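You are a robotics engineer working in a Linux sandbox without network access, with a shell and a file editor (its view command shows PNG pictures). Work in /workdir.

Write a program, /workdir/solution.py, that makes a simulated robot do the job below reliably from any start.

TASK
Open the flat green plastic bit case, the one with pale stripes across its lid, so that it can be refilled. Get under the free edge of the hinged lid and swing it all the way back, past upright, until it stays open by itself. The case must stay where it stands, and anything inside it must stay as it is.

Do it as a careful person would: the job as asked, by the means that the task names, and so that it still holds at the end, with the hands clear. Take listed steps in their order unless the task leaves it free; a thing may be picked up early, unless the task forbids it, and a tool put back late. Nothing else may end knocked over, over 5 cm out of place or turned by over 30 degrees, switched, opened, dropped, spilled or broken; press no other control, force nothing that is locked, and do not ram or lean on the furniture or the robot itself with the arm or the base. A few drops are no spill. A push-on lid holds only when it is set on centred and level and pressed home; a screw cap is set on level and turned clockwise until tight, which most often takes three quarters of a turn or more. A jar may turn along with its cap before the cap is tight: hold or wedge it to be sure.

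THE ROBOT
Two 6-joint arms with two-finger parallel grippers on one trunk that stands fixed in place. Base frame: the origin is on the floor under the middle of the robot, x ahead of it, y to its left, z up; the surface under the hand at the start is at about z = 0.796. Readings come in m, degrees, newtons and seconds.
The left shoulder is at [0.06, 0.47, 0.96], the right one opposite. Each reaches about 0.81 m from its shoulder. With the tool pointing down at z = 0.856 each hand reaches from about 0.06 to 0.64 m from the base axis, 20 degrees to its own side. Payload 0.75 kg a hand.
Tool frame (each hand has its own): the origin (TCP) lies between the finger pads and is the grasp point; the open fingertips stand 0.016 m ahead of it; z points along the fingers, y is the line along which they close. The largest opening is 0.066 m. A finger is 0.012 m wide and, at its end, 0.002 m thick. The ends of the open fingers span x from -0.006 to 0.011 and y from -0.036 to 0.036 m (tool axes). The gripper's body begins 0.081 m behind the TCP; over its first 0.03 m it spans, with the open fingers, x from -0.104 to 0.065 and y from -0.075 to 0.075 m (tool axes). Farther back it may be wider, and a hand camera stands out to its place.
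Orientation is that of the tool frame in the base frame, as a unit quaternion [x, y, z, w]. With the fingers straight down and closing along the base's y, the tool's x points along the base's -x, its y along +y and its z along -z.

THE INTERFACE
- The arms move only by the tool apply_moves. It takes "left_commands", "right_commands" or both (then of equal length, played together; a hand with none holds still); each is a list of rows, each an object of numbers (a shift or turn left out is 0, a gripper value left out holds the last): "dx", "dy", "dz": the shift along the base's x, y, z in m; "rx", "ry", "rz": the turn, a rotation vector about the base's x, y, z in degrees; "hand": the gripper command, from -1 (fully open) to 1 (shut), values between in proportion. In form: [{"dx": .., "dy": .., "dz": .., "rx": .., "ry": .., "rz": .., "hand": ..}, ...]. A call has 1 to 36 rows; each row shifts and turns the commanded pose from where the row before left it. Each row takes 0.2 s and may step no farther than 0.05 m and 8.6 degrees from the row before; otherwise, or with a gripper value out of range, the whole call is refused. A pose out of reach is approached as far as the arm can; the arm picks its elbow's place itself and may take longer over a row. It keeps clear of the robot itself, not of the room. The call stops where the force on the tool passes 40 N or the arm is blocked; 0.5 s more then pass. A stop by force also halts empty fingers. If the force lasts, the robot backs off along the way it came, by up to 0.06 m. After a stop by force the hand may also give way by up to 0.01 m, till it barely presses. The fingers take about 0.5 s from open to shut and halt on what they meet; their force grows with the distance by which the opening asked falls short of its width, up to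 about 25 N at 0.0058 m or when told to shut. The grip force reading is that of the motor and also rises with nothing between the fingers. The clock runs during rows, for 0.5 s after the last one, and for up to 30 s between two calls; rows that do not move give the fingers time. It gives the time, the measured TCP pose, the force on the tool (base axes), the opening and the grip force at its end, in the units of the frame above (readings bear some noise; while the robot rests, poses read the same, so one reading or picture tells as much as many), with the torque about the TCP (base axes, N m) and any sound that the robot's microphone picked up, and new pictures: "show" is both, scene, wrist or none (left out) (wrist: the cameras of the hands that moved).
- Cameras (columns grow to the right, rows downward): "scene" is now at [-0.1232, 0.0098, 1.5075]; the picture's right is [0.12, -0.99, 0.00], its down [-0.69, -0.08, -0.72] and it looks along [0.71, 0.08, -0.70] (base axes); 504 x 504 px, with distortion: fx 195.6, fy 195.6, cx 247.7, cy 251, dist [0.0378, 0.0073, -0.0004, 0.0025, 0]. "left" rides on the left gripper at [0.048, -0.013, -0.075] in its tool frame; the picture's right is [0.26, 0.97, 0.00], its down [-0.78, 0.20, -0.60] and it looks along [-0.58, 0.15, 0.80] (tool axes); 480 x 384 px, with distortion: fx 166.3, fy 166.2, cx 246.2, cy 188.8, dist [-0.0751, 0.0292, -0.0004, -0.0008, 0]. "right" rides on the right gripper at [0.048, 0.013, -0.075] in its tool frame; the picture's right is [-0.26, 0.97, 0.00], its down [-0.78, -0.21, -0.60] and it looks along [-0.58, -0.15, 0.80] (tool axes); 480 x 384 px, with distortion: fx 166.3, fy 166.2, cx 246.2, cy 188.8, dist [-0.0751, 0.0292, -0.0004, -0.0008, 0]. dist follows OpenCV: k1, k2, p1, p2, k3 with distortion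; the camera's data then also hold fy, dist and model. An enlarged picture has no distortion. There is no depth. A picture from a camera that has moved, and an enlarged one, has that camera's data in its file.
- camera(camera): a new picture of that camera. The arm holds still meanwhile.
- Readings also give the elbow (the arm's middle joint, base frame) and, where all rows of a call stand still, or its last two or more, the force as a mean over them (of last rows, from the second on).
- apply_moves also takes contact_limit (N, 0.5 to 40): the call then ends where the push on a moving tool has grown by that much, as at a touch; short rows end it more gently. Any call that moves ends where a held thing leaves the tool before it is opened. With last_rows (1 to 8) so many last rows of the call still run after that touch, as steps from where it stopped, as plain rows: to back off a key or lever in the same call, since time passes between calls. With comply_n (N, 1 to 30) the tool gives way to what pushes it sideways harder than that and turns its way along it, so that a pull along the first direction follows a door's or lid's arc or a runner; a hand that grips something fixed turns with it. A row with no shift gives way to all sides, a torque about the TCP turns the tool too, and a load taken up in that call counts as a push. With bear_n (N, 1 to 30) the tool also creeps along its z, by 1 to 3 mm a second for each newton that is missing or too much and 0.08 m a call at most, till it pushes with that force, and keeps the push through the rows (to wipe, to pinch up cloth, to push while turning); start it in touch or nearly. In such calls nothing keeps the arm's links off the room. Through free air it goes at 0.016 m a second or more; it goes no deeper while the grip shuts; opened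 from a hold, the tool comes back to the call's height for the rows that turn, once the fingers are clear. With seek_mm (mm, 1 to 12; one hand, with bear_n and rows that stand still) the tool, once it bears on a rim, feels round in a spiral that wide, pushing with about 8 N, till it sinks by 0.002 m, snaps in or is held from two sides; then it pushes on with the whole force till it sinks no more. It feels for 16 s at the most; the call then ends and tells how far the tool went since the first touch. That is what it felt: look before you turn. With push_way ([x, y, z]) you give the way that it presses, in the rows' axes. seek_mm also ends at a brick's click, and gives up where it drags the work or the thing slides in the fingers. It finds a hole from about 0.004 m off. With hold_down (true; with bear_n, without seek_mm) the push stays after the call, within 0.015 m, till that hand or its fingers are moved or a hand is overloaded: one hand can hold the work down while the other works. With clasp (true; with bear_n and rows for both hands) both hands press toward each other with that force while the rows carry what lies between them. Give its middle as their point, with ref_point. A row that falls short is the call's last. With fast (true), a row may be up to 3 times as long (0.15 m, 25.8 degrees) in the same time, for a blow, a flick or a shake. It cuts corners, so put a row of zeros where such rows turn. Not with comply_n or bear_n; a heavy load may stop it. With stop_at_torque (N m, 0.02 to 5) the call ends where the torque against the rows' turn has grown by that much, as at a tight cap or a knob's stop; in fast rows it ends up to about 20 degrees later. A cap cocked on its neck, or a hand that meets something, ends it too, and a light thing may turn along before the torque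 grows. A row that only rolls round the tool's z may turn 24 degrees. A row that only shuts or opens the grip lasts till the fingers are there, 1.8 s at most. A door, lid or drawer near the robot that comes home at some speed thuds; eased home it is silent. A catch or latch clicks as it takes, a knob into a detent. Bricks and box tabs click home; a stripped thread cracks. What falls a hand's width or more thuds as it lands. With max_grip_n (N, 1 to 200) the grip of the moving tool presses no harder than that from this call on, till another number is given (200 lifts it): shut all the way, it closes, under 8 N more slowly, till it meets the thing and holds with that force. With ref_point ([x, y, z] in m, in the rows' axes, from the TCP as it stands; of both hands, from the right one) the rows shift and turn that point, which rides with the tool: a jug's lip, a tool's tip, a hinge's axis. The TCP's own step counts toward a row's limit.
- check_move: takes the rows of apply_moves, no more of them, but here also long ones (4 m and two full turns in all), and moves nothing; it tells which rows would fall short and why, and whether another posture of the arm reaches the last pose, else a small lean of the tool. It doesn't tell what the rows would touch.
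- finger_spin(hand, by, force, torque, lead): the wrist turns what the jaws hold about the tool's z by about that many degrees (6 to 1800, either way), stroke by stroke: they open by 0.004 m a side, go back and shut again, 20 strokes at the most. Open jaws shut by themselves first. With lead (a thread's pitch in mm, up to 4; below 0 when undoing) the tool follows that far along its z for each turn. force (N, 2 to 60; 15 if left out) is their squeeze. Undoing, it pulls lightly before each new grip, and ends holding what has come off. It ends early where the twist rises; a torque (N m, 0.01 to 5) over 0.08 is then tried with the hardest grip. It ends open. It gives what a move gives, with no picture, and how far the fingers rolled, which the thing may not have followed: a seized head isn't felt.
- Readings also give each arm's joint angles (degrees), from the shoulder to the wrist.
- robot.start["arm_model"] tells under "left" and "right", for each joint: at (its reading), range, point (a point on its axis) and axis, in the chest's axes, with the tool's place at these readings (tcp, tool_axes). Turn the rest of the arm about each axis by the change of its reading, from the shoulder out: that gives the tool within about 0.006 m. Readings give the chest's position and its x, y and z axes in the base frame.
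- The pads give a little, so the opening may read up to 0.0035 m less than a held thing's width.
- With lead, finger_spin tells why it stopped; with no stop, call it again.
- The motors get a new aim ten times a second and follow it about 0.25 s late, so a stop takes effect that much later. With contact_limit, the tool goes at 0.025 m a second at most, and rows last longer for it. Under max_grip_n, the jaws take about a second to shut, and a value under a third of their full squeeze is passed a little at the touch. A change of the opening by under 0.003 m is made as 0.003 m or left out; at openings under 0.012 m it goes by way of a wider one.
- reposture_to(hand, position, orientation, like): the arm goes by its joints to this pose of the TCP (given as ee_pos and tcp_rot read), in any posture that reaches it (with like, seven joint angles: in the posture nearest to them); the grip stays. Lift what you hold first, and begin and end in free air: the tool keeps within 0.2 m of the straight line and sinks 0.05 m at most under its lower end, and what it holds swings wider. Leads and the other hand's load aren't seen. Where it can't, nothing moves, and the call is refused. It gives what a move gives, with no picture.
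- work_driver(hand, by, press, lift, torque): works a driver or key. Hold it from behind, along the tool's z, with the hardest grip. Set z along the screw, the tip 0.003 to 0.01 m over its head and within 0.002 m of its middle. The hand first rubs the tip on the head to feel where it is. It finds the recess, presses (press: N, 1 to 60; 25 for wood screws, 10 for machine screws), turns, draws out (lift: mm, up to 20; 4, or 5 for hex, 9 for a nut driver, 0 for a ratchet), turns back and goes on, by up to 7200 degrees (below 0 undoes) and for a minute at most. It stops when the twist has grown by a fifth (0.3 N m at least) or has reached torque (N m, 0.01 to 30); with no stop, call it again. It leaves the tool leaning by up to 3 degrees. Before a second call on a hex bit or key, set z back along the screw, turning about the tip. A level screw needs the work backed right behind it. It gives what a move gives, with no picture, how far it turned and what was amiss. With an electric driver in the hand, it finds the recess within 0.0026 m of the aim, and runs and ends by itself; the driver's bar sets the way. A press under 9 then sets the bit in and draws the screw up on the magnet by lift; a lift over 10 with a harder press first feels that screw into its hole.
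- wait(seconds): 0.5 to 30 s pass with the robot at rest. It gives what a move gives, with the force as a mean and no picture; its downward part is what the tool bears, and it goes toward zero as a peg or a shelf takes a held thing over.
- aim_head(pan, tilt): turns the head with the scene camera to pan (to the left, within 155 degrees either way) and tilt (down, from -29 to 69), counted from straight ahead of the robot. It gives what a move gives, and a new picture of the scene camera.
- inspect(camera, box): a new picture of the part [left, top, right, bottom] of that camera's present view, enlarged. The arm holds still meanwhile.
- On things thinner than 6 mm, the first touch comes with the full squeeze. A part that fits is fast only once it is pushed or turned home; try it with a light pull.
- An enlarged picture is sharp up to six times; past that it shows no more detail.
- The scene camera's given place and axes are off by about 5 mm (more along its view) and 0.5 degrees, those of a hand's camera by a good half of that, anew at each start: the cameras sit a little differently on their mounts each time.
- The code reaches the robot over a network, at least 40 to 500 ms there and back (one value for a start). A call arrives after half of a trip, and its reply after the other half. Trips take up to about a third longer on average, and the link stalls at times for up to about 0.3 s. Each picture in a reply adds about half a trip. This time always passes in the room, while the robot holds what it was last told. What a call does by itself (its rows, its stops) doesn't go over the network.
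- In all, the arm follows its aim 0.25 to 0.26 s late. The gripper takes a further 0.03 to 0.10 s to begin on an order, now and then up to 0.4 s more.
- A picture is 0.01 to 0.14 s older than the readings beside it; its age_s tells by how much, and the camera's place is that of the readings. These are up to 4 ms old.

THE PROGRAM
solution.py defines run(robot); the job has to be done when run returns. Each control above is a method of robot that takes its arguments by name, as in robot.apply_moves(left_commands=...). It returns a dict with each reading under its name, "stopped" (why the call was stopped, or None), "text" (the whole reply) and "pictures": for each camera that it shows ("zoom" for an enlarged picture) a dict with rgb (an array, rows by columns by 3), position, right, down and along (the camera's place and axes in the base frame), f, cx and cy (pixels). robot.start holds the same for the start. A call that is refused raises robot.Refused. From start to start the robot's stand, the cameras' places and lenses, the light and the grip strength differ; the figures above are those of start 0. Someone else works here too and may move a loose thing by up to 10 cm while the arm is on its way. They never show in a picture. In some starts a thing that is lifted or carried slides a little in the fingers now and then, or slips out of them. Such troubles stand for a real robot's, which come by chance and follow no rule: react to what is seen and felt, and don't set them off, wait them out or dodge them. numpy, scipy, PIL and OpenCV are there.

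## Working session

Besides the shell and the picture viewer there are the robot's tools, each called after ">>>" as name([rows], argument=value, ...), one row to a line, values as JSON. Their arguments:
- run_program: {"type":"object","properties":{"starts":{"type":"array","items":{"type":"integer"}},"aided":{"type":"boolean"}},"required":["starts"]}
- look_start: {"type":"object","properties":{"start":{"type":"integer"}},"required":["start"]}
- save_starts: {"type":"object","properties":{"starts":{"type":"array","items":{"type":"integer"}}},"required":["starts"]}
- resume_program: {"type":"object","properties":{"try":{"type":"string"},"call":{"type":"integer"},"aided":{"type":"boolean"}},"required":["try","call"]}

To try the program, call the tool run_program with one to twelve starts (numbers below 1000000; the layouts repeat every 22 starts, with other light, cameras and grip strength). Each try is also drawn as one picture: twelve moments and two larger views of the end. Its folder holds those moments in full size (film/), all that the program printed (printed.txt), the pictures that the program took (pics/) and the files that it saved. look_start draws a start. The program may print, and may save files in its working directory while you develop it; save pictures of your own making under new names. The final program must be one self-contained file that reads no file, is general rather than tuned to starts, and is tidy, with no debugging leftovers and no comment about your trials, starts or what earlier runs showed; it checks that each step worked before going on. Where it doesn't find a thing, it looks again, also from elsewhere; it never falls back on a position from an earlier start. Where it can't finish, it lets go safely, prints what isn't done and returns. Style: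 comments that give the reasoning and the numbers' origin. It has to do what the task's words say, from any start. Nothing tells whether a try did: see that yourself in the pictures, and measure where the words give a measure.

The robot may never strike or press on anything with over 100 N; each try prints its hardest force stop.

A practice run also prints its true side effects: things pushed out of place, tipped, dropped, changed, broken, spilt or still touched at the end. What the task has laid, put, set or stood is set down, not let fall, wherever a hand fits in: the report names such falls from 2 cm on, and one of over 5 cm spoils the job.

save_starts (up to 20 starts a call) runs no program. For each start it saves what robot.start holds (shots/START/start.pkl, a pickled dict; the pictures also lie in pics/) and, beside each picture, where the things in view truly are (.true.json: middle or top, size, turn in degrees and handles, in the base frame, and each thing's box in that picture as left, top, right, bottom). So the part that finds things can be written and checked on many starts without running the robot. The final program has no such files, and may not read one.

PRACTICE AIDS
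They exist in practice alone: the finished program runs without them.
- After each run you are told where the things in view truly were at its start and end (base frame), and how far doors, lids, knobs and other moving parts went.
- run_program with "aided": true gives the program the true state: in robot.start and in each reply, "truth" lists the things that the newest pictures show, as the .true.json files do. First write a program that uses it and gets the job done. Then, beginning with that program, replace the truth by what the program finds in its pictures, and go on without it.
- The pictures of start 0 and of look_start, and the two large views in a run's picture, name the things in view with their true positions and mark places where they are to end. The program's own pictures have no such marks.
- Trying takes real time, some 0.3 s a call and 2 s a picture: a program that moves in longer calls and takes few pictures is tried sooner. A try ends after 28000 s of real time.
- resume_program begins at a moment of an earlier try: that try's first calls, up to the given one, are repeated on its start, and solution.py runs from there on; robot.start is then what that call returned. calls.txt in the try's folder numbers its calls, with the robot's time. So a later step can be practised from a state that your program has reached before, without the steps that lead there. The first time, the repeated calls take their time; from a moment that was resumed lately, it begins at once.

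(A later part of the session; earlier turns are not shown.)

```bash
cd /workdir; python3 -c "
import json,pickle
for s in range(40):
    T={}
    for c in ['scene','left','right']:
        for t in json.load(open(f'shots/{s}/pics/000_{c}.true.json'))['things']: T.setdefault(t['name'],t)
    d=pickle.load(open(f'shots/{s}/start.pkl','rb'))
    print('==',s,d['left_ee_pos'],d['right_ee_pos'],d['head pan, tilt'],d['pictures']['scene']['position'],d['chest position'])
    for n,t in T.items():
        if 'lid' in n: print('   ',n,t['centre'],t['handles'],t['axis'],t['pivot'],t['now'],t['shut_open'])
        elif 'case' in n or 'spool' in n: print('   ',n,t['centre'],t['size'],t['yaw'],t['tilt'],t['foot_top_z'])
    print('    others',[(n,t['centre']) for n,t in T.items() if not any(k in n for k in ['lid','case','spool'])])
"
```

```text
== 0 [0.3142, 0.1636, 1.0702] [0.3215, -0.1489, 1.047] [6.6, 44.3] [-0.1232  0.0098  1.5075] [-0.0, 0.0, 0.96]
    bit case lid [0.404, -0.002, 0.845] [[0.342, 0.0, 0.865]] [0.0, 1.0, 0.0] [0.465, 0.0, 0.814] 21.3 [0.0, 100.0]
    solder spool [0.392, 0.013, 0.822] [0.068, 0.045, 0.044] -90.0 0 [0.8, 0.844]
    green bit case [0.4, 0.0, 0.805] [0.105, 0.13, 0.018] -90.0 0 [0.796, 0.814]
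    others [('black test probe', [0.533, -0.199, 0.802]), ('red test probe', [0.569, -0.214, 0.802]), ('soldering iron cord', [0.573, 0.253, 0.805]), ('blue rag', [0.629, 0.23, 0.81])]
== 1 [0.2937, 0.1983, 1.1044] [0.286, -0.0463, 1.0455] [0.0, 46.5] [-1.2450e-01  1.0000e-04  1.5044e+00] [-0.0001, 0.0001, 0.9602]
    bit case lid [0.354, 0.048, 0.845] [[0.292, 0.05, 0.865]] [0.0, 1.0, 0.0] [0.415, 0.05, 0.814] 21.3 [0.0, 100.0]
    solder spool [0.342, 0.063, 0.822] [0.068, 0.045, 0.044] -90.0 0 [0.8, 0.844]
    green bit case [0.35, 0.05, 0.805] [0.105, 0.13, 0.018] -90.0 0 [0.796, 0.814]
    others [('black test probe', [0.483, -0.149, 0.802]), ('red test probe', [0.519, -0.164, 0.802]), ('soldering iron cord', [0.523, 0.303, 0.805]), ('blue rag', [0.579, 0.28, 0.81])]
== 2 [0.3236, 0.144, 1.0465] [0.319, -0.1544, 1.046] [3.4, 51.6] [-0.1294  0.0047  1.4973] [0.0, -0.0, 0.9599]
    bit case lid [0.354, -0.002, 0.845] [[0.292, 0.0, 0.865]] [0.0, 1.0, 0.0] [0.415, 0.0, 0.814] 21.3 [0.0, 100.0]
    solder spool [0.342, 0.013, 0.822] [0.068, 0.045, 0.044] -90.0 0 [0.8, 0.844]
    green bit case [0.35, 0.0, 0.805] [0.105, 0.13, 0.018] -90.0 0 [0.796, 0.814]
    others [('black test probe', [0.483, -0.199, 0.802]), ('red test probe', [0.519, -0.214, 0.802]), ('soldering iron cord', [0.523, 0.253, 0.805]), ('blue rag', [0.579, 0.23, 0.81]), ('cream power strip', [0.659, 0.103, 0.813]), ('soldering iron plug', [0.712, 0.134, 0.823]), ('teal soldering iron', [0.669, 0.35, 0.815])]
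== 3 [0.3196, 0.1528, 1.0465] [0.2713, -0.1034, 1.0825] [15.9, 47.9] [-0.1288  0.0222  1.5023] [0.0, -0.0, 0.96]
    bit case lid [0.404, -0.002, 0.845] [[0.342, 0.0, 0.865]] [0.0, 1.0, 0.0] [0.465, 0.0, 0.814] 21.3 [0.0, 100.0]
    solder spool [0.392, 0.013, 0.822] [0.068, 0.045, 0.044] -90.0 0 [0.8, 0.844]
    green bit case [0.4, 0.0, 0.805] [0.105, 0.13, 0.018] -90.0 0 [0.796, 0.814]
    others [('soldering iron cord', [0.573, 0.253, 0.805]), ('black test probe', [0.533, -0.199, 0.802]), ('blue rag', [0.629, 0.23, 0.81]), ('red test probe', [0.569, -0.214, 0.802])]
== 4 [0.3111, 0.1698, 1.0469] [0.2815, -0.0678, 1.0458] [7.3, 51.5] [-0.1299  0.0099  1.4973] [0.0002, 0.0002, 0.9599]
    bit case lid [0.354, 0.048, 0.845] [[0.292, 0.05, 0.865]] [0.0, 1.0, 0.0] [0.415, 0.05, 0.814] 21.3 [0.0, 100.0]
    solder spool [0.342, 0.063, 0.822] [0.068, 0.045, 0.044] -90.0 0 [0.8, 0.844]
    green bit case [0.35, 0.05, 0.805] [0.105, 0.13, 0.018] -90.0 0 [0.796, 0.814]
    others [('black test probe', [0.483, -0.149, 0.802]), ('soldering iron cord', [0.523, 0.303, 0.805]), ('red test probe', [0.519, -0.164, 0.802]), ('blue rag', [0.579, 0.28, 0.81]), ('cream power strip', [0.659, 0.153, 0.813]), ('soldering iron plug', [0.712, 0.184, 0.823])]
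== 5 [0.3295, 0.1304, 1.0465] [0.3178, -0.1566, 1.0681] [-4.2, 51.1] [-0.129  -0.0058  1.498 ] [0.0001, 0.0, 0.96]
    bit case lid [0.354, -0.002, 0.845] [[0.292, 0.0, 0.865]] [0.0, 1.0, 0.0] [0.415, 0.0, 0.814] 21.3 [0.0, 100.0]
    solder spool [0.342, 0.013, 0.822] [0.068, 0.045, 0.044] -90.0 0 [0.8, 0.844]
    green bit case [0.35, 0.0, 0.805] [0.105, 0.13, 0.018] -90.0 0 [0.796, 0.814]
    others [('black test probe', [0.483, -0.199, 0.802]), ('soldering iron cord', [0.523, 0.253, 0.805]), ('red test probe', [0.519, -0.214, 0.802]), ('blue rag', [0.579, 0.23, 0.81]), ('cream power strip', [0.659, 0.103, 0.813]), ('soldering iron plug', [0.712, 0.134, 0.823]), ('teal soldering iron', [0.669, 0.35, 0.815])]
== 6 [0.332, 0.1243, 1.0463] [0.3228, -0.1458, 1.0466] [-17.8, 41.1] [-0.1243 -0.0266  1.5123] [-0.0001, 0.0, 0.96]
    bit case lid [0.404, -0.002, 0.845] [[0.342, 0.0, 0.865]] [0.0, 1.0, 0.0] [0.465, 0.0, 0.814] 21.3 [0.0, 100.0]
    solder spool [0.392, 0.013, 0.822] [0.068, 0.045, 0.044] -90.0 0 [0.8, 0.844]
    green bit case [0.4, 0.0, 0.805] [0.105, 0.13, 0.018] -90.0 0 [0.796, 0.814]
    others [('black test probe', [0.533, -0.199, 0.802]), ('red test probe', [0.569, -0.214, 0.802]), ('soldering iron cord', [0.573, 0.253, 0.805]), ('blue rag', [0.629, 0.23, 0.81]), ('cream power strip', [0.709, 0.103, 0.813])]
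== 7 [0.2909, 0.2026, 1.1086] [0.2759, -0.0902, 1.0747] [9.5, 63.7] [-0.144   0.0106  1.4822] [0.0001, -0.0001, 0.9599]
    bit case lid [0.354, 0.048, 0.845] [[0.292, 0.05, 0.865]] [0.0, 1.0, 0.0] [0.415, 0.05, 0.814] 21.3 [0.0, 100.0]
    solder spool [0.342, 0.063, 0.822] [0.068, 0.045, 0.044] -90.0 0 [0.8, 0.844]
    green bit case [0.35, 0.05, 0.805] [0.105, 0.13, 0.018] -90.0 0 [0.796, 0.814]
    others [('black test probe', [0.483, -0.149, 0.802]), ('red test probe', [0.519, -0.164, 0.802]), ('soldering iron cord', [0.523, 0.303, 0.805]), ('blue rag', [0.579, 0.28, 0.81])]
== 8 [0.3203, 0.1507, 1.0466] [0.3266, -0.1361, 1.0465] [-7.5, 52.6] [-0.131  -0.01    1.4959] [0.0001, 0.0001, 0.96]
    bit case lid [0.354, -0.002, 0.845] [[0.292, 0.0, 0.865]] [0.0, 1.0, 0.0] [0.415, 0.0, 0.814] 21.3 [0.0, 100.0]
    solder spool [0.342, 0.013, 0.822] [0.068, 0.045, 0.044] -90.0 0 [0.8, 0.844]
    green bit case [0.35, 0.0, 0.805] [0.105, 0.13, 0.018] -90.0 0 [0.796, 0.814]
    others [('black test probe', [0.483, -0.199, 0.802]), ('red test probe', [0.519, -0.214, 0.802]), ('soldering iron cord', [0.523, 0.253, 0.805]), ('blue rag', [0.579, 0.23, 0.81]), ('cream power strip', [0.659, 0.103, 0.813]), ('teal soldering iron', [0.669, 0.35, 0.815]), ('soldering iron plug', [0.712, 0.134, 0.823])]
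== 9 [0.3243, 0.1436, 1.0463] [0.3144, -0.1635, 1.1091] [0.9, 54.9] [-1.3280e-01  1.2000e-03  1.4928e+00] [-0.0, 0.0, 0.96]
    bit case lid [0.404, -0.002, 0.845] [[0.342, 0.0, 0.865]] [0.0, 1.0, 0.0] [0.465, 0.0, 0.814] 21.3 [0.0, 100.0]
    solder spool [0.392, 0.013, 0.822] [0.068, 0.045, 0.044] -90.0 0 [0.8, 0.844]
    green bit case [0.4, 0.0, 0.805] [0.105, 0.13, 0.018] -90.0 0 [0.796, 0.814]
    others [('soldering iron cord', [0.573, 0.253, 0.805]), ('black test probe', [0.533, -0.199, 0.802]), ('blue rag', [0.629, 0.23, 0.81]), ('red test probe', [0.569, -0.214, 0.802])]
== 10 [0.2906, 0.2018, 1.1403] [0.3396, -0.0992, 1.0457] [-11.3, 55.5] [-0.1348 -0.0143  1.4921] [-0.0001, -0.0, 0.9599]
    bit case lid [0.354, 0.048, 0.845] [[0.292, 0.05, 0.865]] [0.0, 1.0, 0.0] [0.415, 0.05, 0.814] 21.3 [0.0, 100.0]
    solder spool [0.342, 0.063, 0.822] [0.068, 0.045, 0.044] -90.0 0 [0.8, 0.844]
    green bit case [0.35, 0.05, 0.805] [0.105, 0.13, 0.018] -90.0 0 [0.796, 0.814]
    others [('black test probe', [0.483, -0.149, 0.802]), ('red test probe', [0.519, -0.164, 0.802]), ('soldering iron cord', [0.523, 0.303, 0.805]), ('blue rag', [0.579, 0.28, 0.81])]
== 11 [0.3242, 0.1438, 1.0456] [0.3233, -0.1438, 1.0466] [-2.1, 64.1] [-0.1437 -0.0023  1.4818] [0.0001, -0.0001, 0.9598]
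    bit case lid [0.354, -0.002, 0.845] [[0.292, 0.0, 0.865]] [0.0, 1.0, 0.0] [0.415, 0.0, 0.814] 21.3 [0.0, 100.0]
    solder spool [0.342, 0.013, 0.822] [0.068, 0.045, 0.044] -90.0 0 [0.8, 0.844]
    green bit case [0.35, 0.0, 0.805] [0.105, 0.13, 0.018] -90.0 0 [0.796, 0.814]
    others [('black test probe', [0.483, -0.199, 0.802]), ('red test probe', [0.519, -0.214, 0.802]), ('soldering iron cord', [0.523, 0.253, 0.805]), ('blue rag', [0.579, 0.23, 0.81]), ('cream power strip', [0.659, 0.103, 0.813]), ('teal soldering iron', [0.669, 0.35, 0.815]), ('soldering iron plug', [0.712, 0.134, 0.823])]
== 12 [0.2712, 0.1036, 1.091] [0.2668, -0.1137, 1.0875] [6.3, 57.9] [-0.1365  0.0078  1.4891] [0.0001, 0.0001, 0.9602]
    bit case lid [0.404, -0.002, 0.845] [[0.342, 0.0, 0.865]] [0.0, 1.0, 0.0] [0.465, 0.0, 0.814] 21.3 [0.0, 100.0]
    solder spool [0.392, 0.013, 0.822] [0.068, 0.045, 0.044] -90.0 0 [0.8, 0.844]
    green bit case [0.4, 0.0, 0.805] [0.105, 0.13, 0.018] -90.0 0 [0.796, 0.814]
    others [('black test probe', [0.533, -0.199, 0.802]), ('red test probe', [0.569, -0.214, 0.802]), ('soldering iron cord', [0.573, 0.253, 0.805])]
== 13 [0.2957, 0.1951, 1.113] [0.2841, -0.058, 1.0452] [5.7, 58.4] [-0.137   0.007   1.4885] [0.0001, 0.0001, 0.96]
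    bit case lid [0.354, 0.048, 0.845] [[0.292, 0.05, 0.865]] [0.0, 1.0, 0.0] [0.415, 0.05, 0.814] 21.3 [0.0, 100.0]
    solder spool [0.342, 0.063, 0.822] [0.068, 0.045, 0.044] -90.0 0 [0.8, 0.844]
    green bit case [0.35, 0.05, 0.805] [0.105, 0.13, 0.018] -90.0 0 [0.796, 0.814]
    others [('black test probe', [0.483, -0.149, 0.802]), ('red test probe', [0.519, -0.164, 0.802]), ('soldering iron cord', [0.523, 0.303, 0.805]), ('blue rag', [0.579, 0.28, 0.81])]
== 14 [0.3272, 0.1352, 1.0459] [0.3329, -0.121, 1.0462] [-10.8, 63.0] [-0.1434 -0.0121  1.483 ] [-0.0001, 0.0, 0.9599]
    bit case lid [0.354, -0.002, 0.845] [[0.292, 0.0, 0.865]] [0.0, 1.0, 0.0] [0.415, 0.0, 0.814] 21.3 [0.0, 100.0]
    solder spool [0.342, 0.013, 0.822] [0.068, 0.045, 0.044] -90.0 0 [0.8, 0.844]
    green bit case [0.35, 0.0, 0.805] [0.105, 0.13, 0.018] -90.0 0 [0.796, 0.814]
    others [('black test probe', [0.483, -0.199, 0.802]), ('red test probe', [0.519, -0.214, 0.802]), ('soldering iron cord', [0.523, 0.253, 0.805]), ('blue rag', [0.579, 0.23, 0.81]), ('cream power strip', [0.659, 0.103, 0.813]), ('soldering iron plug', [0.712, 0.134, 0.823]), ('teal soldering iron', [0.669, 0.35, 0.815])]
== 15 [0.3467, 0.234, 1.094] [0.278, -0.0827, 1.0834] [-1.2, 57.7] [-1.3590e-01 -1.4000e-03  1.4893e+00] [-0.0, -0.0002, 0.9598]
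    bit case lid [0.354, 0.048, 0.845] [[0.292, 0.05, 0.865]] [0.0, 1.0, 0.0] [0.415, 0.05, 0.814] 21.3 [0.0, 100.0]
    solder spool [0.342, 0.063, 0.822] [0.068, 0.045, 0.044] -90.0 0 [0.8, 0.844]
    green bit case [0.35, 0.05, 0.805] [0.105, 0.13, 0.018] -90.0 0 [0.796, 0.814]
    others [('soldering iron cord', [0.523, 0.303, 0.805]), ('black test probe', [0.483, -0.149, 0.802]), ('blue rag', [0.579, 0.28, 0.81]), ('red test probe', [0.519, -0.164, 0.802]), ('cream power strip', [0.659, 0.153, 0.813]), ('teal soldering iron', [0.669, 0.4, 0.815])]
== 16 [0.3346, 0.1157, 1.0459] [0.314, -0.1639, 1.0465] [9.7, 48.3] [-0.1245  0.0141  1.4988] [0.0002, -0.0001, 0.9601]
    bit case lid [0.354, -0.002, 0.845] [[0.292, 0.0, 0.865]] [0.0, 1.0, 0.0] [0.415, 0.0, 0.814] 21.3 [0.0, 100.0]
    solder spool [0.342, 0.013, 0.822] [0.068, 0.045, 0.044] -90.0 0 [0.8, 0.844]
    green bit case [0.35, 0.0, 0.805] [0.105, 0.13, 0.018] -90.0 0 [0.796, 0.814]
    others [('black test probe', [0.483, -0.199, 0.802]), ('red test probe', [0.519, -0.214, 0.802]), ('soldering iron cord', [0.523, 0.253, 0.805]), ('blue rag', [0.579, 0.23, 0.81]), ('cream power strip', [0.659, 0.103, 0.813]), ('soldering iron plug', [0.712, 0.134, 0.823])]
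== 17 [0.3425, 0.2404, 1.0465] [0.2816, -0.0693, 1.0452] [21.9, 58.8] [-0.1421  0.026   1.488 ] [-0.0001, -0.0, 0.9599]
    bit case lid [0.354, 0.048, 0.845] [[0.292, 0.05, 0.865]] [0.0, 1.0, 0.0] [0.415, 0.05, 0.814] 21.3 [0.0, 100.0]
    solder spool [0.342, 0.063, 0.822] [0.068, 0.045, 0.044] -90.0 0 [0.8, 0.844]
    green bit case [0.35, 0.05, 0.805] [0.105, 0.13, 0.018] -90.0 0 [0.796, 0.814]
    others [('soldering iron cord', [0.523, 0.303, 0.805]), ('black test probe', [0.483, -0.149, 0.802]), ('blue rag', [0.579, 0.28, 0.81]), ('red test probe', [0.519, -0.164, 0.802]), ('cream power strip', [0.659, 0.153, 0.813]), ('teal soldering iron', [0.669, 0.4, 0.815]), ('soldering iron plug', [0.712, 0.184, 0.823])]
== 18 [0.3276, 0.1348, 1.0458] [0.321, -0.1492, 1.047] [13.1, 44.6] [-0.1251  0.0191  1.507 ] [0.0001, -0.0, 0.9601]
    bit case lid [0.354, -0.002, 0.845] [[0.292, 0.0, 0.865]] [0.0, 1.0, 0.0] [0.415, 0.0, 0.814] 21.3 [0.0, 100.0]
    solder spool [0.342, 0.013, 0.822] [0.068, 0.045, 0.044] -90.0 0 [0.8, 0.844]
    green bit case [0.35, 0.0, 0.805] [0.105, 0.13, 0.018] -90.0 0 [0.796, 0.814]
    others [('black test probe', [0.483, -0.199, 0.802]), ('red test probe', [0.519, -0.214, 0.802]), ('soldering iron cord', [0.523, 0.253, 0.805]), ('blue rag', [0.579, 0.23, 0.81]), ('cream power strip', [0.659, 0.103, 0.813]), ('soldering iron plug', [0.712, 0.134, 0.823]), ('teal soldering iron', [0.669, 0.35, 0.815])]
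== 19 [0.3292, 0.1314, 1.0459] [0.2632, -0.1217, 1.074] [3.5, 60.0] [-0.1387  0.0042  1.4864] [-0.0, -0.0001, 0.9599]
    bit case lid [0.354, -0.002, 0.845] [[0.292, 0.0, 0.865]] [0.0, 1.0, 0.0] [0.415, 0.0, 0.814] 21.3 [0.0, 100.0]
    solder spool [0.342, 0.013, 0.822] [0.068, 0.045, 0.044] -90.0 0 [0.8, 0.844]
    green bit case [0.35, 0.0, 0.805] [0.105, 0.13, 0.018] -90.0 0 [0.796, 0.814]
    others [('soldering iron cord', [0.523, 0.253, 0.805]), ('black test probe', [0.483, -0.199, 0.802]), ('blue rag', [0.579, 0.23, 0.81]), ('red test probe', [0.519, -0.214, 0.802]), ('cream power strip', [0.659, 0.103, 0.813]), ('soldering iron plug', [0.712, 0.134, 0.823]), ('teal soldering iron', [0.669, 0.35, 0.815])]
== 20 [0.3335, 0.1204, 1.0455] [0.3287, -0.1325, 1.0461] [-7.1, 60.7] [-0.1398 -0.0083  1.4857] [-0.0001, 0.0001, 0.9601]
    bit case lid [0.354, -0.002, 0.845] [[0.292, 0.0, 0.865]] [0.0, 1.0, 0.0] [0.415, 0.0, 0.814] 21.3 [0.0, 100.0]
    solder spool [0.342, 0.013, 0.822] [0.068, 0.045, 0.044] -90.0 0 [0.8, 0.844]
    green bit case [0.35, 0.0, 0.805] [0.105, 0.13, 0.018] -90.0 0 [0.796, 0.814]
    others [('black test probe', [0.483, -0.199, 0.802]), ('red test probe', [0.519, -0.214, 0.802]), ('soldering iron cord', [0.523, 0.253, 0.805]), ('blue rag', [0.579, 0.23, 0.81]), ('cream power strip', [0.659, 0.103, 0.813]), ('soldering iron plug', [0.712, 0.134, 0.823])]
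== 21 [0.3339, 0.1177, 1.0461] [0.3347, -0.1154, 1.0457] [2.9, 59.1] [-0.1376  0.0035  1.4875] [0.0, 0.0, 0.9599]
    bit case lid [0.354, -0.002, 0.845] [[0.292, 0.0, 0.865]] [0.0, 1.0, 0.0] [0.415, 0.0, 0.814] 21.3 [0.0, 100.0]
    solder spool [0.342, 0.013, 0.822] [0.068, 0.045, 0.044] -90.0 0 [0.8, 0.844]
    green bit case [0.35, 0.0, 0.805] [0.105, 0.13, 0.018] -90.0 0 [0.796, 0.814]
    others [('black test probe', [0.483, -0.199, 0.802]), ('red test probe', [0.519, -0.214, 0.802]), ('soldering iron cord', [0.523, 0.253, 0.805]), ('blue rag', [0.579, 0.23, 0.81]), ('cream power strip', [0.659, 0.103, 0.813]), ('soldering iron plug', [0.712, 0.133, 0.823])]
== 22 [0.3183, 0.156, 1.047] [0.3144, -0.1633, 1.0469] [4.2, 62.4] [-0.1417  0.0047  1.4837] [-0.0001, 0.0001, 0.9599]
    bit case lid [0.404, -0.002, 0.845] [[0.342, 0.0, 0.865]] [0.0, 1.0, 0.0] [0.465, 0.0, 0.814] 21.3 [0.0, 100.0]
    solder spool [0.392, 0.013, 0.822] [0.068, 0.045, 0.044] -90.0 0 [0.8, 0.844]
    green bit case [0.4, 0.0, 0.805] [0.105, 0.13, 0.018] -90.0 0 [0.796, 0.814]
    others [('black test probe', [0.533, -0.199, 0.802]), ('red test probe', [0.569, -0.214, 0.802]), ('soldering iron cord', [0.573, 0.253, 0.805]), ('blue rag', [0.629, 0.23, 0.81])]
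== 23 [0.2885, 0.2059, 1.1126] [0.2865, -0.0454, 1.0796] [12.8, 45.8] [-0.124   0.0189  1.5032] [-0.0001, 0.0, 0.96]
    bit case lid [0.354, 0.048, 0.845] [[0.292, 0.05, 0.865]] [0.0, 1.0, 0.0] [0.415, 0.05, 0.814] 21.3 [0.0, 100.0]
    solder spool [0.342, 0.063, 0.822] [0.068, 0.045, 0.044] -90.0 0 [0.8, 0.844]
    green bit case [0.35, 0.05, 0.805] [0.105, 0.13, 0.018] -90.0 0 [0.796, 0.814]
    others [('black test probe', [0.483, -0.149, 0.802]), ('red test probe', [0.519, -0.164, 0.802]), ('soldering iron cord', [0.523, 0.303, 0.805]), ('blue rag', [0.579, 0.28, 0.81])]
== 24 [0.3179, 0.1561, 1.0695] [0.3333, -0.1207, 1.0455] [-9.7, 52.0] [-0.1308 -0.0131  1.4967] [0.0001, 0.0, 0.9598]
    bit case lid [0.354, -0.002, 0.845] [[0.292, 0.0, 0.865]] [0.0, 1.0, 0.0] [0.415, 0.0, 0.814] 21.3 [0.0, 100.0]
    solder spool [0.342, 0.013, 0.822] [0.068, 0.045, 0.044] -90.0 0 [0.8, 0.844]
    green bit case [0.35, 0.0, 0.805] [0.105, 0.13, 0.018] -90.0 0 [0.796, 0.814]
    others [('black test probe', [0.483, -0.199, 0.802]), ('red test probe', [0.519, -0.214, 0.802]), ('soldering iron cord', [0.523, 0.253, 0.805]), ('blue rag', [0.579, 0.23, 0.81]), ('cream power strip', [0.659, 0.103, 0.813])]
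== 25 [0.3172, 0.1589, 1.0711] [0.3316, -0.1249, 1.0458] [9.0, 49.5] [-0.1282  0.0125  1.5001] [0.0001, -0.0002, 0.96]
    bit case lid [0.404, -0.002, 0.845] [[0.342, 0.0, 0.865]] [0.0, 1.0, 0.0] [0.465, 0.0, 0.814] 21.3 [0.0, 100.0]
    solder spool [0.392, 0.013, 0.822] [0.068, 0.045, 0.044] -90.0 0 [0.8, 0.844]
    green bit case [0.4, 0.0, 0.805] [0.105, 0.13, 0.018] -90.0 0 [0.796, 0.814]
    others [('black test probe', [0.533, -0.199, 0.802]), ('red test probe', [0.569, -0.214, 0.802]), ('soldering iron cord', [0.573, 0.253, 0.805]), ('blue rag', [0.629, 0.23, 0.81])]
== 26 [0.3144, 0.1637, 1.0468] [0.3327, -0.121, 1.046] [-2.5, 44.0] [-0.1225 -0.0036  1.508 ] [0.0001, 0.0001, 0.96]
    bit case lid [0.354, 0.048, 0.845] [[0.292, 0.05, 0.865]] [0.0, 1.0, 0.0] [0.415, 0.05, 0.814] 21.3 [0.0, 100.0]
    solder spool [0.342, 0.063, 0.822] [0.068, 0.045, 0.044] -90.0 0 [0.8, 0.844]
    green bit case [0.35, 0.05, 0.805] [0.105, 0.13, 0.018] -90.0 0 [0.796, 0.814]
    others [('black test probe', [0.483, -0.149, 0.802]), ('red test probe', [0.519, -0.164, 0.802]), ('soldering iron cord', [0.523, 0.303, 0.805]), ('blue rag', [0.579, 0.28, 0.81]), ('cream power strip', [0.659, 0.153, 0.813]), ('soldering iron plug', [0.712, 0.183, 0.823])]
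== 27 [0.2628, 0.1242, 1.0801] [0.2666, -0.1147, 1.1036] [-4.5, 63.0] [-0.1425 -0.0051  1.4829] [-0.0002, 0.0001, 0.9601]
    bit case lid [0.354, -0.002, 0.845] [[0.292, 0.0, 0.865]] [0.0, 1.0, 0.0] [0.415, 0.0, 0.814] 21.3 [0.0, 100.0]
    solder spool [0.342, 0.013, 0.822] [0.068, 0.045, 0.044] -90.0 0 [0.8, 0.844]
    green bit case [0.35, 0.0, 0.805] [0.105, 0.13, 0.018] -90.0 0 [0.796, 0.814]
    others [('black test probe', [0.483, -0.199, 0.802]), ('soldering iron cord', [0.523, 0.253, 0.805]), ('red test probe', [0.519, -0.214, 0.802]), ('blue rag', [0.579, 0.23, 0.81])]
== 28 [0.3285, 0.1325, 1.0459] [0.2727, -0.0994, 1.0938] [2.5, 46.6] [-0.1247  0.0037  1.5042] [0.0001, -0.0001, 0.96]
    bit case lid [0.404, -0.002, 0.845] [[0.342, 0.0, 0.865]] [0.0, 1.0, 0.0] [0.465, 0.0, 0.814] 21.3 [0.0, 100.0]
    solder spool [0.392, 0.013, 0.822] [0.068, 0.045, 0.044] -90.0 0 [0.8, 0.844]
    green bit case [0.4, 0.0, 0.805] [0.105, 0.13, 0.018] -90.0 0 [0.796, 0.814]
    others [('soldering iron cord', [0.573, 0.253, 0.805]), ('blue rag', [0.629, 0.23, 0.81]), ('black test probe', [0.533, -0.199, 0.802]), ('red test probe', [0.569, -0.214, 0.802]), ('cream power strip', [0.709, 0.103, 0.813])]
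== 29 [0.3586, 0.2696, 1.088] [0.2723, -0.1009, 1.0672] [24.3, 47.5] [-0.1326  0.0336  1.5029] [0.0, 0.0001, 0.9601]
    bit case lid [0.354, 0.048, 0.845] [[0.292, 0.05, 0.865]] [0.0, 1.0, 0.0] [0.415, 0.05, 0.814] 21.3 [0.0, 100.0]
    solder spool [0.342, 0.063, 0.822] [0.068, 0.045, 0.044] -90.0 0 [0.8, 0.844]
    green bit case [0.35, 0.05, 0.805] [0.105, 0.13, 0.018] -90.0 0 [0.796, 0.814]
    others [('soldering iron cord', [0.523, 0.303, 0.805]), ('black test probe', [0.483, -0.149, 0.802]), ('blue rag', [0.579, 0.28, 0.81]), ('red test probe', [0.519, -0.164, 0.802]), ('teal soldering iron', [0.669, 0.4, 0.815]), ('cream power strip', [0.659, 0.153, 0.813]), ('soldering iron plug', [0.712, 0.184, 0.823])]
== 30 [0.3276, 0.1353, 1.0461] [0.3366, -0.1104, 1.0459] [-10.1, 58.5] [-0.1379 -0.0124  1.4883] [0.0001, 0.0001, 0.96]
    bit case lid [0.354, -0.002, 0.845] [[0.292, 0.0, 0.865]] [0.0, 1.0, 0.0] [0.415, 0.0, 0.814] 21.3 [0.0, 100.0]
    solder spool [0.342, 0.013, 0.822] [0.068, 0.045, 0.044] -90.0 0 [0.8, 0.844]
    green bit case [0.35, 0.0, 0.805] [0.105, 0.13, 0.018] -90.0 0 [0.796, 0.814]
    others [('black test probe', [0.483, -0.199, 0.802]), ('red test probe', [0.519, -0.214, 0.802]), ('soldering iron cord', [0.523, 0.253, 0.805]), ('blue rag', [0.579, 0.23, 0.81]), ('cream power strip', [0.659, 0.103, 0.813]), ('soldering iron plug', [0.712, 0.133, 0.823]), ('teal soldering iron', [0.669, 0.35, 0.815])]
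== 31 [0.3342, 0.1183, 1.0459] [0.337, -0.1083, 1.0456] [14.9, 59.5] [-0.1403  0.0177  1.4871] [0.0002, -0.0, 0.96]
    bit case lid [0.404, -0.002, 0.845] [[0.342, 0.0, 0.865]] [0.0, 1.0, 0.0] [0.465, 0.0, 0.814] 21.3 [0.0, 100.0]
    solder spool [0.392, 0.013, 0.822] [0.068, 0.045, 0.044] -90.0 0 [0.8, 0.844]
    green bit case [0.4, 0.0, 0.805] [0.105, 0.13, 0.018] -90.0 0 [0.796, 0.814]
    others [('black test probe', [0.533, -0.199, 0.802]), ('red test probe', [0.569, -0.214, 0.802]), ('soldering iron cord', [0.573, 0.253, 0.805]), ('blue rag', [0.629, 0.23, 0.81]), ('cream power strip', [0.709, 0.103, 0.813])]
== 32 [0.3514, 0.2262, 1.0471] [0.3396, -0.0994, 1.0456] [3.1, 57.7] [-0.136   0.0038  1.4892] [0.0001, -0.0, 0.96]
    bit case lid [0.354, 0.048, 0.845] [[0.292, 0.05, 0.865]] [0.0, 1.0, 0.0] [0.415, 0.05, 0.814] 21.3 [0.0, 100.0]
    solder spool [0.342, 0.063, 0.822] [0.068, 0.045, 0.044] -90.0 0 [0.8, 0.844]
    green bit case [0.35, 0.05, 0.805] [0.105, 0.13, 0.018] -90.0 0 [0.796, 0.814]
    others [('black test probe', [0.483, -0.149, 0.802]), ('soldering iron cord', [0.523, 0.303, 0.805]), ('red test probe', [0.519, -0.164, 0.802]), ('blue rag', [0.579, 0.28, 0.81]), ('cream power strip', [0.659, 0.153, 0.813]), ('teal soldering iron', [0.669, 0.4, 0.815]), ('soldering iron plug', [0.712, 0.184, 0.823])]
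== 33 [0.3191, 0.1549, 1.046] [0.3267, -0.1362, 1.0463] [-3.5, 55.0] [-0.1329 -0.0045  1.4927] [0.0, -0.0, 0.9598]
    bit case lid [0.354, -0.002, 0.845] [[0.292, 0.0, 0.865]] [0.0, 1.0, 0.0] [0.415, 0.0, 0.814] 21.3 [0.0, 100.0]
    solder spool [0.342, 0.013, 0.822] [0.068, 0.045, 0.044] -90.0 0 [0.8, 0.844]
    green bit case [0.35, 0.0, 0.805] [0.105, 0.13, 0.018] -90.0 0 [0.796, 0.814]
    others [('black test probe', [0.483, -0.199, 0.802]), ('red test probe', [0.519, -0.214, 0.802]), ('soldering iron cord', [0.523, 0.253, 0.805]), ('blue rag', [0.579, 0.23, 0.81]), ('cream power strip', [0.659, 0.103, 0.813]), ('teal soldering iron', [0.669, 0.35, 0.815]), ('soldering iron plug', [0.712, 0.134, 0.823])]
== 34 [0.3132, 0.1658, 1.046] [0.2736, -0.0964, 1.1097] [7.4, 44.1] [-0.1232  0.0109  1.5078] [0.0001, -0.0001, 0.9599]
    bit case lid [0.404, -0.002, 0.845] [[0.342, 0.0, 0.865]] [0.0, 1.0, 0.0] [0.465, 0.0, 0.814] 21.3 [0.0, 100.0]
    solder spool [0.392, 0.013, 0.822] [0.068, 0.045, 0.044] -90.0 0 [0.8, 0.844]
    green bit case [0.4, 0.0, 0.805] [0.105, 0.13, 0.018] -90.0 0 [0.796, 0.814]
    others [('soldering iron cord', [0.573, 0.253, 0.805]), ('blue rag', [0.629, 0.23, 0.81]), ('black test probe', [0.533, -0.199, 0.802]), ('red test probe', [0.569, -0.214, 0.802])]
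== 35 [0.3643, 0.2055, 1.0464] [0.2766, -0.0875, 1.0792] [-1.6, 42.6] [-0.1212 -0.0025  1.5101] [0.0, -0.0, 0.96]
    bit case lid [0.354, 0.048, 0.845] [[0.292, 0.05, 0.865]] [0.0, 1.0, 0.0] [0.415, 0.05, 0.814] 21.3 [0.0, 100.0]
    solder spool [0.342, 0.063, 0.822] [0.068, 0.045, 0.044] -90.0 0 [0.8, 0.844]
    green bit case [0.35, 0.05, 0.805] [0.105, 0.13, 0.018] -90.0 0 [0.796, 0.814]
    others [('soldering iron cord', [0.523, 0.303, 0.805]), ('blue rag', [0.579, 0.28, 0.81]), ('black test probe', [0.483, -0.149, 0.802]), ('red test probe', [0.519, -0.164, 0.802]), ('cream power strip', [0.659, 0.153, 0.813]), ('soldering iron plug', [0.712, 0.184, 0.823]), ('teal soldering iron', [0.669, 0.4, 0.815])]
== 36 [0.3367, 0.1084, 1.0456] [0.2587, -0.1319, 1.1112] [-1.4, 52.0] [-0.1297 -0.0019  1.4968] [0.0, -0.0, 0.9599]
    bit case lid [0.354, -0.002, 0.845] [[0.292, 0.0, 0.865]] [0.0, 1.0, 0.0] [0.415, 0.0, 0.814] 21.3 [0.0, 100.0]
    solder spool [0.342, 0.013, 0.822] [0.068, 0.045, 0.044] -90.0 0 [0.8, 0.844]
    green bit case [0.35, 0.0, 0.805] [0.105, 0.13, 0.018] -90.0 0 [0.796, 0.814]
    others [('soldering iron cord', [0.523, 0.253, 0.805]), ('blue rag', [0.579, 0.23, 0.81]), ('black test probe', [0.483, -0.199, 0.802]), ('cream power strip', [0.659, 0.103, 0.813]), ('red test probe', [0.519, -0.214, 0.802]), ('soldering iron plug', [0.712, 0.134, 0.823])]
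== 37 [0.3344, 0.2511, 1.0763] [0.2798, -0.0761, 1.0857] [-14.6, 50.7] [-0.1309 -0.0197  1.4985] [-0.0001, -0.0001, 0.9599]
    bit case lid [0.354, 0.048, 0.845] [[0.292, 0.05, 0.865]] [0.0, 1.0, 0.0] [0.415, 0.05, 0.814] 21.3 [0.0, 100.0]
    solder spool [0.342, 0.063, 0.822] [0.068, 0.045, 0.044] -90.0 0 [0.8, 0.844]
    green bit case [0.35, 0.05, 0.805] [0.105, 0.13, 0.018] -90.0 0 [0.796, 0.814]
    others [('soldering iron cord', [0.523, 0.303, 0.805]), ('black test probe', [0.483, -0.149, 0.802]), ('blue rag', [0.579, 0.28, 0.81]), ('red test probe', [0.519, -0.164, 0.802]), ('teal soldering iron', [0.669, 0.4, 0.815]), ('cream power strip', [0.659, 0.153, 0.813])]
== 38 [0.328, 0.1333, 1.046] [0.3144, -0.1632, 1.0464] [-2.9, 60.9] [-0.1398 -0.0035  1.4854] [0.0001, 0.0002, 0.9601]
    bit case lid [0.354, -0.002, 0.845] [[0.292, 0.0, 0.865]] [0.0, 1.0, 0.0] [0.415, 0.0, 0.814] 21.3 [0.0, 100.0]
    solder spool [0.342, 0.013, 0.822] [0.068, 0.045, 0.044] -90.0 0 [0.8, 0.844]
    green bit case [0.35, 0.0, 0.805] [0.105, 0.13, 0.018] -90.0 0 [0.796, 0.814]
    others [('black test probe', [0.483, -0.199, 0.802]), ('red test probe', [0.519, -0.214, 0.802]), ('soldering iron cord', [0.523, 0.253, 0.805]), ('blue rag', [0.579, 0.23, 0.81]), ('cream power strip', [0.659, 0.103, 0.813]), ('soldering iron plug', [0.712, 0.134, 0.823]), ('teal soldering iron', [0.669, 0.35, 0.815])]
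== 39 [0.3348, 0.2517, 1.1122] [0.2795, -0.079, 1.0834] [21.6, 54.8] [-0.138   0.0274  1.4929] [-0.0002, -0.0001, 0.9599]
    bit case lid [0.354, 0.048, 0.845] [[0.292, 0.05, 0.865]] [0.0, 1.0, 0.0] [0.415, 0.05, 0.814] 21.3 [0.0, 100.0]
    solder spool [0.342, 0.063, 0.822] [0.068, 0.045, 0.044] -90.0 0 [0.8, 0.844]
    green bit case [0.35, 0.05, 0.805] [0.105, 0.13, 0.018] -90.0 0 [0.796, 0.814]
    others [('black test probe', [0.483, -0.149, 0.802]), ('soldering iron cord', [0.523, 0.303, 0.805]), ('red test probe', [0.519, -0.164, 0.802]), ('blue rag', [0.579, 0.28, 0.81])]
```

```bash
cd /workdir; mkdir -p dev; cat > dev/sheet.py <<'E'
import pickle,numpy as np,cv2,sys,json
from PIL import Image
tiles=[]
for s in range(24):
    d=pickle.load(open(f'shots/{s}/start.pkl','rb'))
    im=d['pictures']['scene']['rgb'][170:370,130:380].copy()
    im=cv2.resize(im,None,fx=1.6,fy=1.6,interpolation=cv2.INTER_CUBIC)
    cv2.putText(im,str(s),(5,20),0,0.7,(255,0,0),2)
    tiles.append(im)
for k in range(2):
    t=tiles[k*12:k*12+12]
    Image.fromarray(np.vstack([np.hstack(t[i*4:i*4+4]) for i in range(3)])).save(f'dev/sheet{k}.png')
E
python3 dev/sheet.py
```

```text
(no output)
```

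View /workdir/dev/sheet0.png

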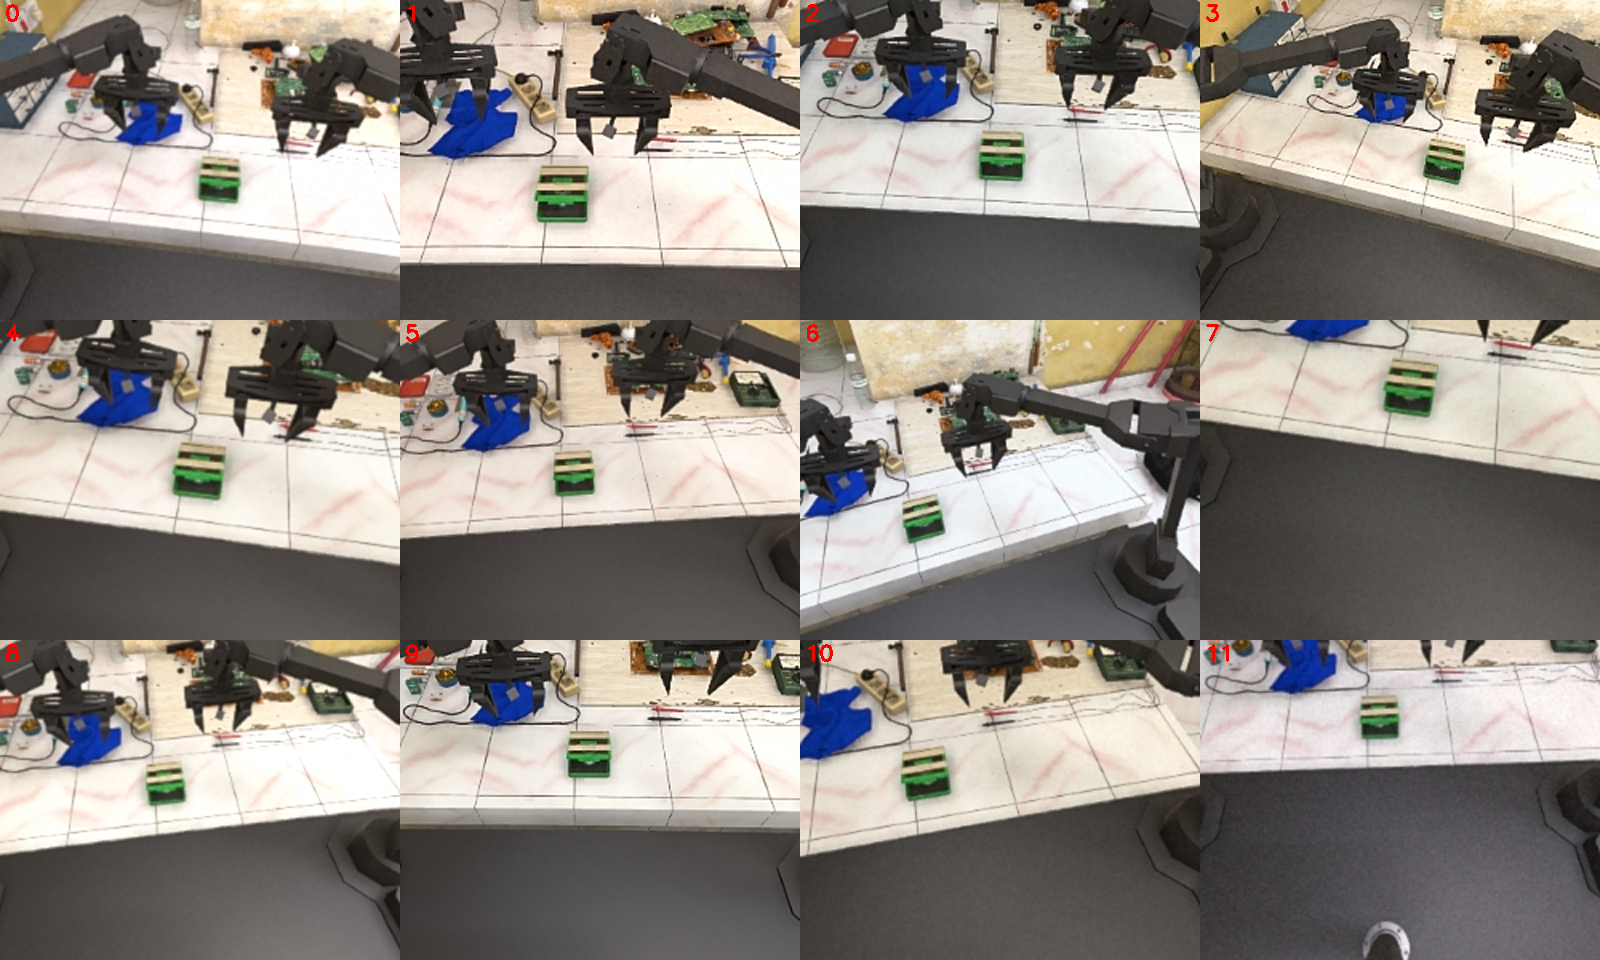

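View /workdir/dev/sheet1.png

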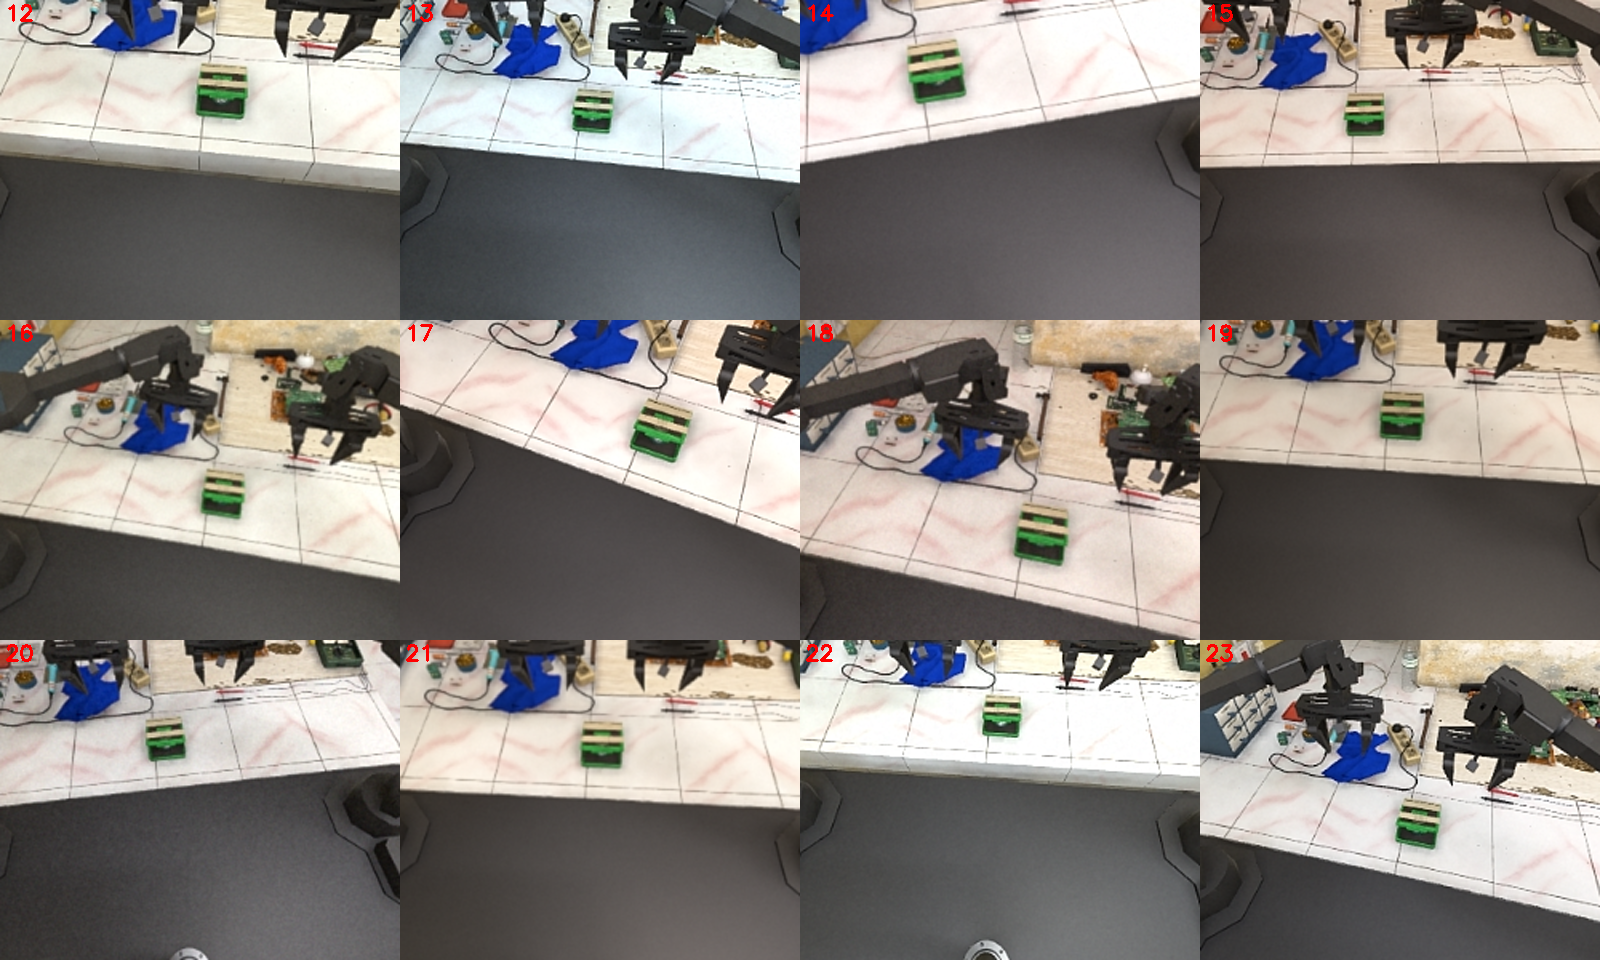

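```bash
cd /workdir; cat > solution.py <<'E'
import numpy as np, pickle
from scipy.spatial.transform import Rotation as R
def proj(p,P):
    d=np.array(P)-p['position']; x=d@p['right']/(d@p['along']); y=d@p['down']/(d@p['along'])
    return p['cx']+p['f']*x, p['cy']+p['f']*y
def tool(pitch,yaw=0,roll=0):
    # pitch: 0 = down, 90 = forward
    return R.from_euler('z',yaw,degrees=True)*R.from_euler('y',-pitch,degrees=True)*R.from_quat([0,1,0,0])*R.from_euler('z',roll,degrees=True)
def rows(p0,r0,p1,r1,hand=None,step=0.04,ast=8):
    rv=(r1*r0.inv()).as_rotvec(degrees=True); d=np.array(p1)-p0
    n=int(max(1,np.ceil(np.linalg.norm(d)/step),np.ceil(np.linalg.norm(rv)/ast)))
    o=[dict(zip(['dx','dy','dz','rx','ry','rz'],map(float,[*(d/n),*(rv/n)]))) for _ in range(n)]
    if hand is not None: o[0]['hand']=hand
    return o
def run(robot):
    s=robot.start
    p=s['pictures']['scene']
    u,v=proj(p,[0.4,0,0.83])
    r=robot.inspect(camera='scene',box=[int(u-42),int(v-42),int(u+42),int(v+42)])
    print(r['text']); print({k:v for k,v in r['pictures']['zoom'].items() if k!='rgb'}, r['pictures']['zoom']['rgb'].shape)
    for h in ['left','right']:
        p=s['pictures'][h]; u,v=proj(p,[0.4,0,0.83])
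        r=robot.inspect(camera=h,box=[int(u-60),int(v-48),int(u+60),int(v+48)])
        print({k:v for k,v in r['pictures']['zoom'].items() if k!='rgb'}, r['pictures']['zoom']['rgb'].shape)
    h='right'
    p0=np.array(s[h+'_ee_pos']); r0=R.from_quat(s[h+'_tcp_rot'])
    for P in ([0.29,0,0.85],[0.29,0.05,0.85],[0.34,0,0.85],[0.40,0,0.94],[0.48,0,0.94]):
      for yaw in (0,30):
        for pitch in (0,30,45,60,75,90):
            c=robot.check_move(right_commands=rows(p0,r0,P,tool(pitch,yaw),step=0.1,ast=20))
            print(P,yaw,pitch,c['text'].replace('\n',' | ')[:300])
    r=robot.apply_moves(left_commands=[dict(dy=0.04)]*3)
    for P,pitch,yaw in (([0.30,-0.02,0.95],0,0),([0.30,-0.02,0.90],20,0),([0.29,-0.02,0.88],45,0),([0.30,-0.02,0.97],0,0),([0.40,-0.12,0.97],0,70),([0.40,-0.12,0.88],30,70),([0.40,-0.12,0.97],0,70),([0.42,0,0.97],0,0)):
        r1=tool(pitch,yaw)
        r=robot.apply_moves(right_commands=rows(p0,r0,P,r1),show='both')
        p0=np.array(P); r0=r1
        print(P,pitch,yaw,r['text'])
        p=r['pictures']['right']; u,v=proj(p,[0.4,0,0.83])
        try: robot.inspect(camera=h,box=[max(0,int(u-110)),max(0,int(v-88)),int(u+110),int(v+88)])
        except Exception as e: print(e)
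E
```

```text
(no output)
```

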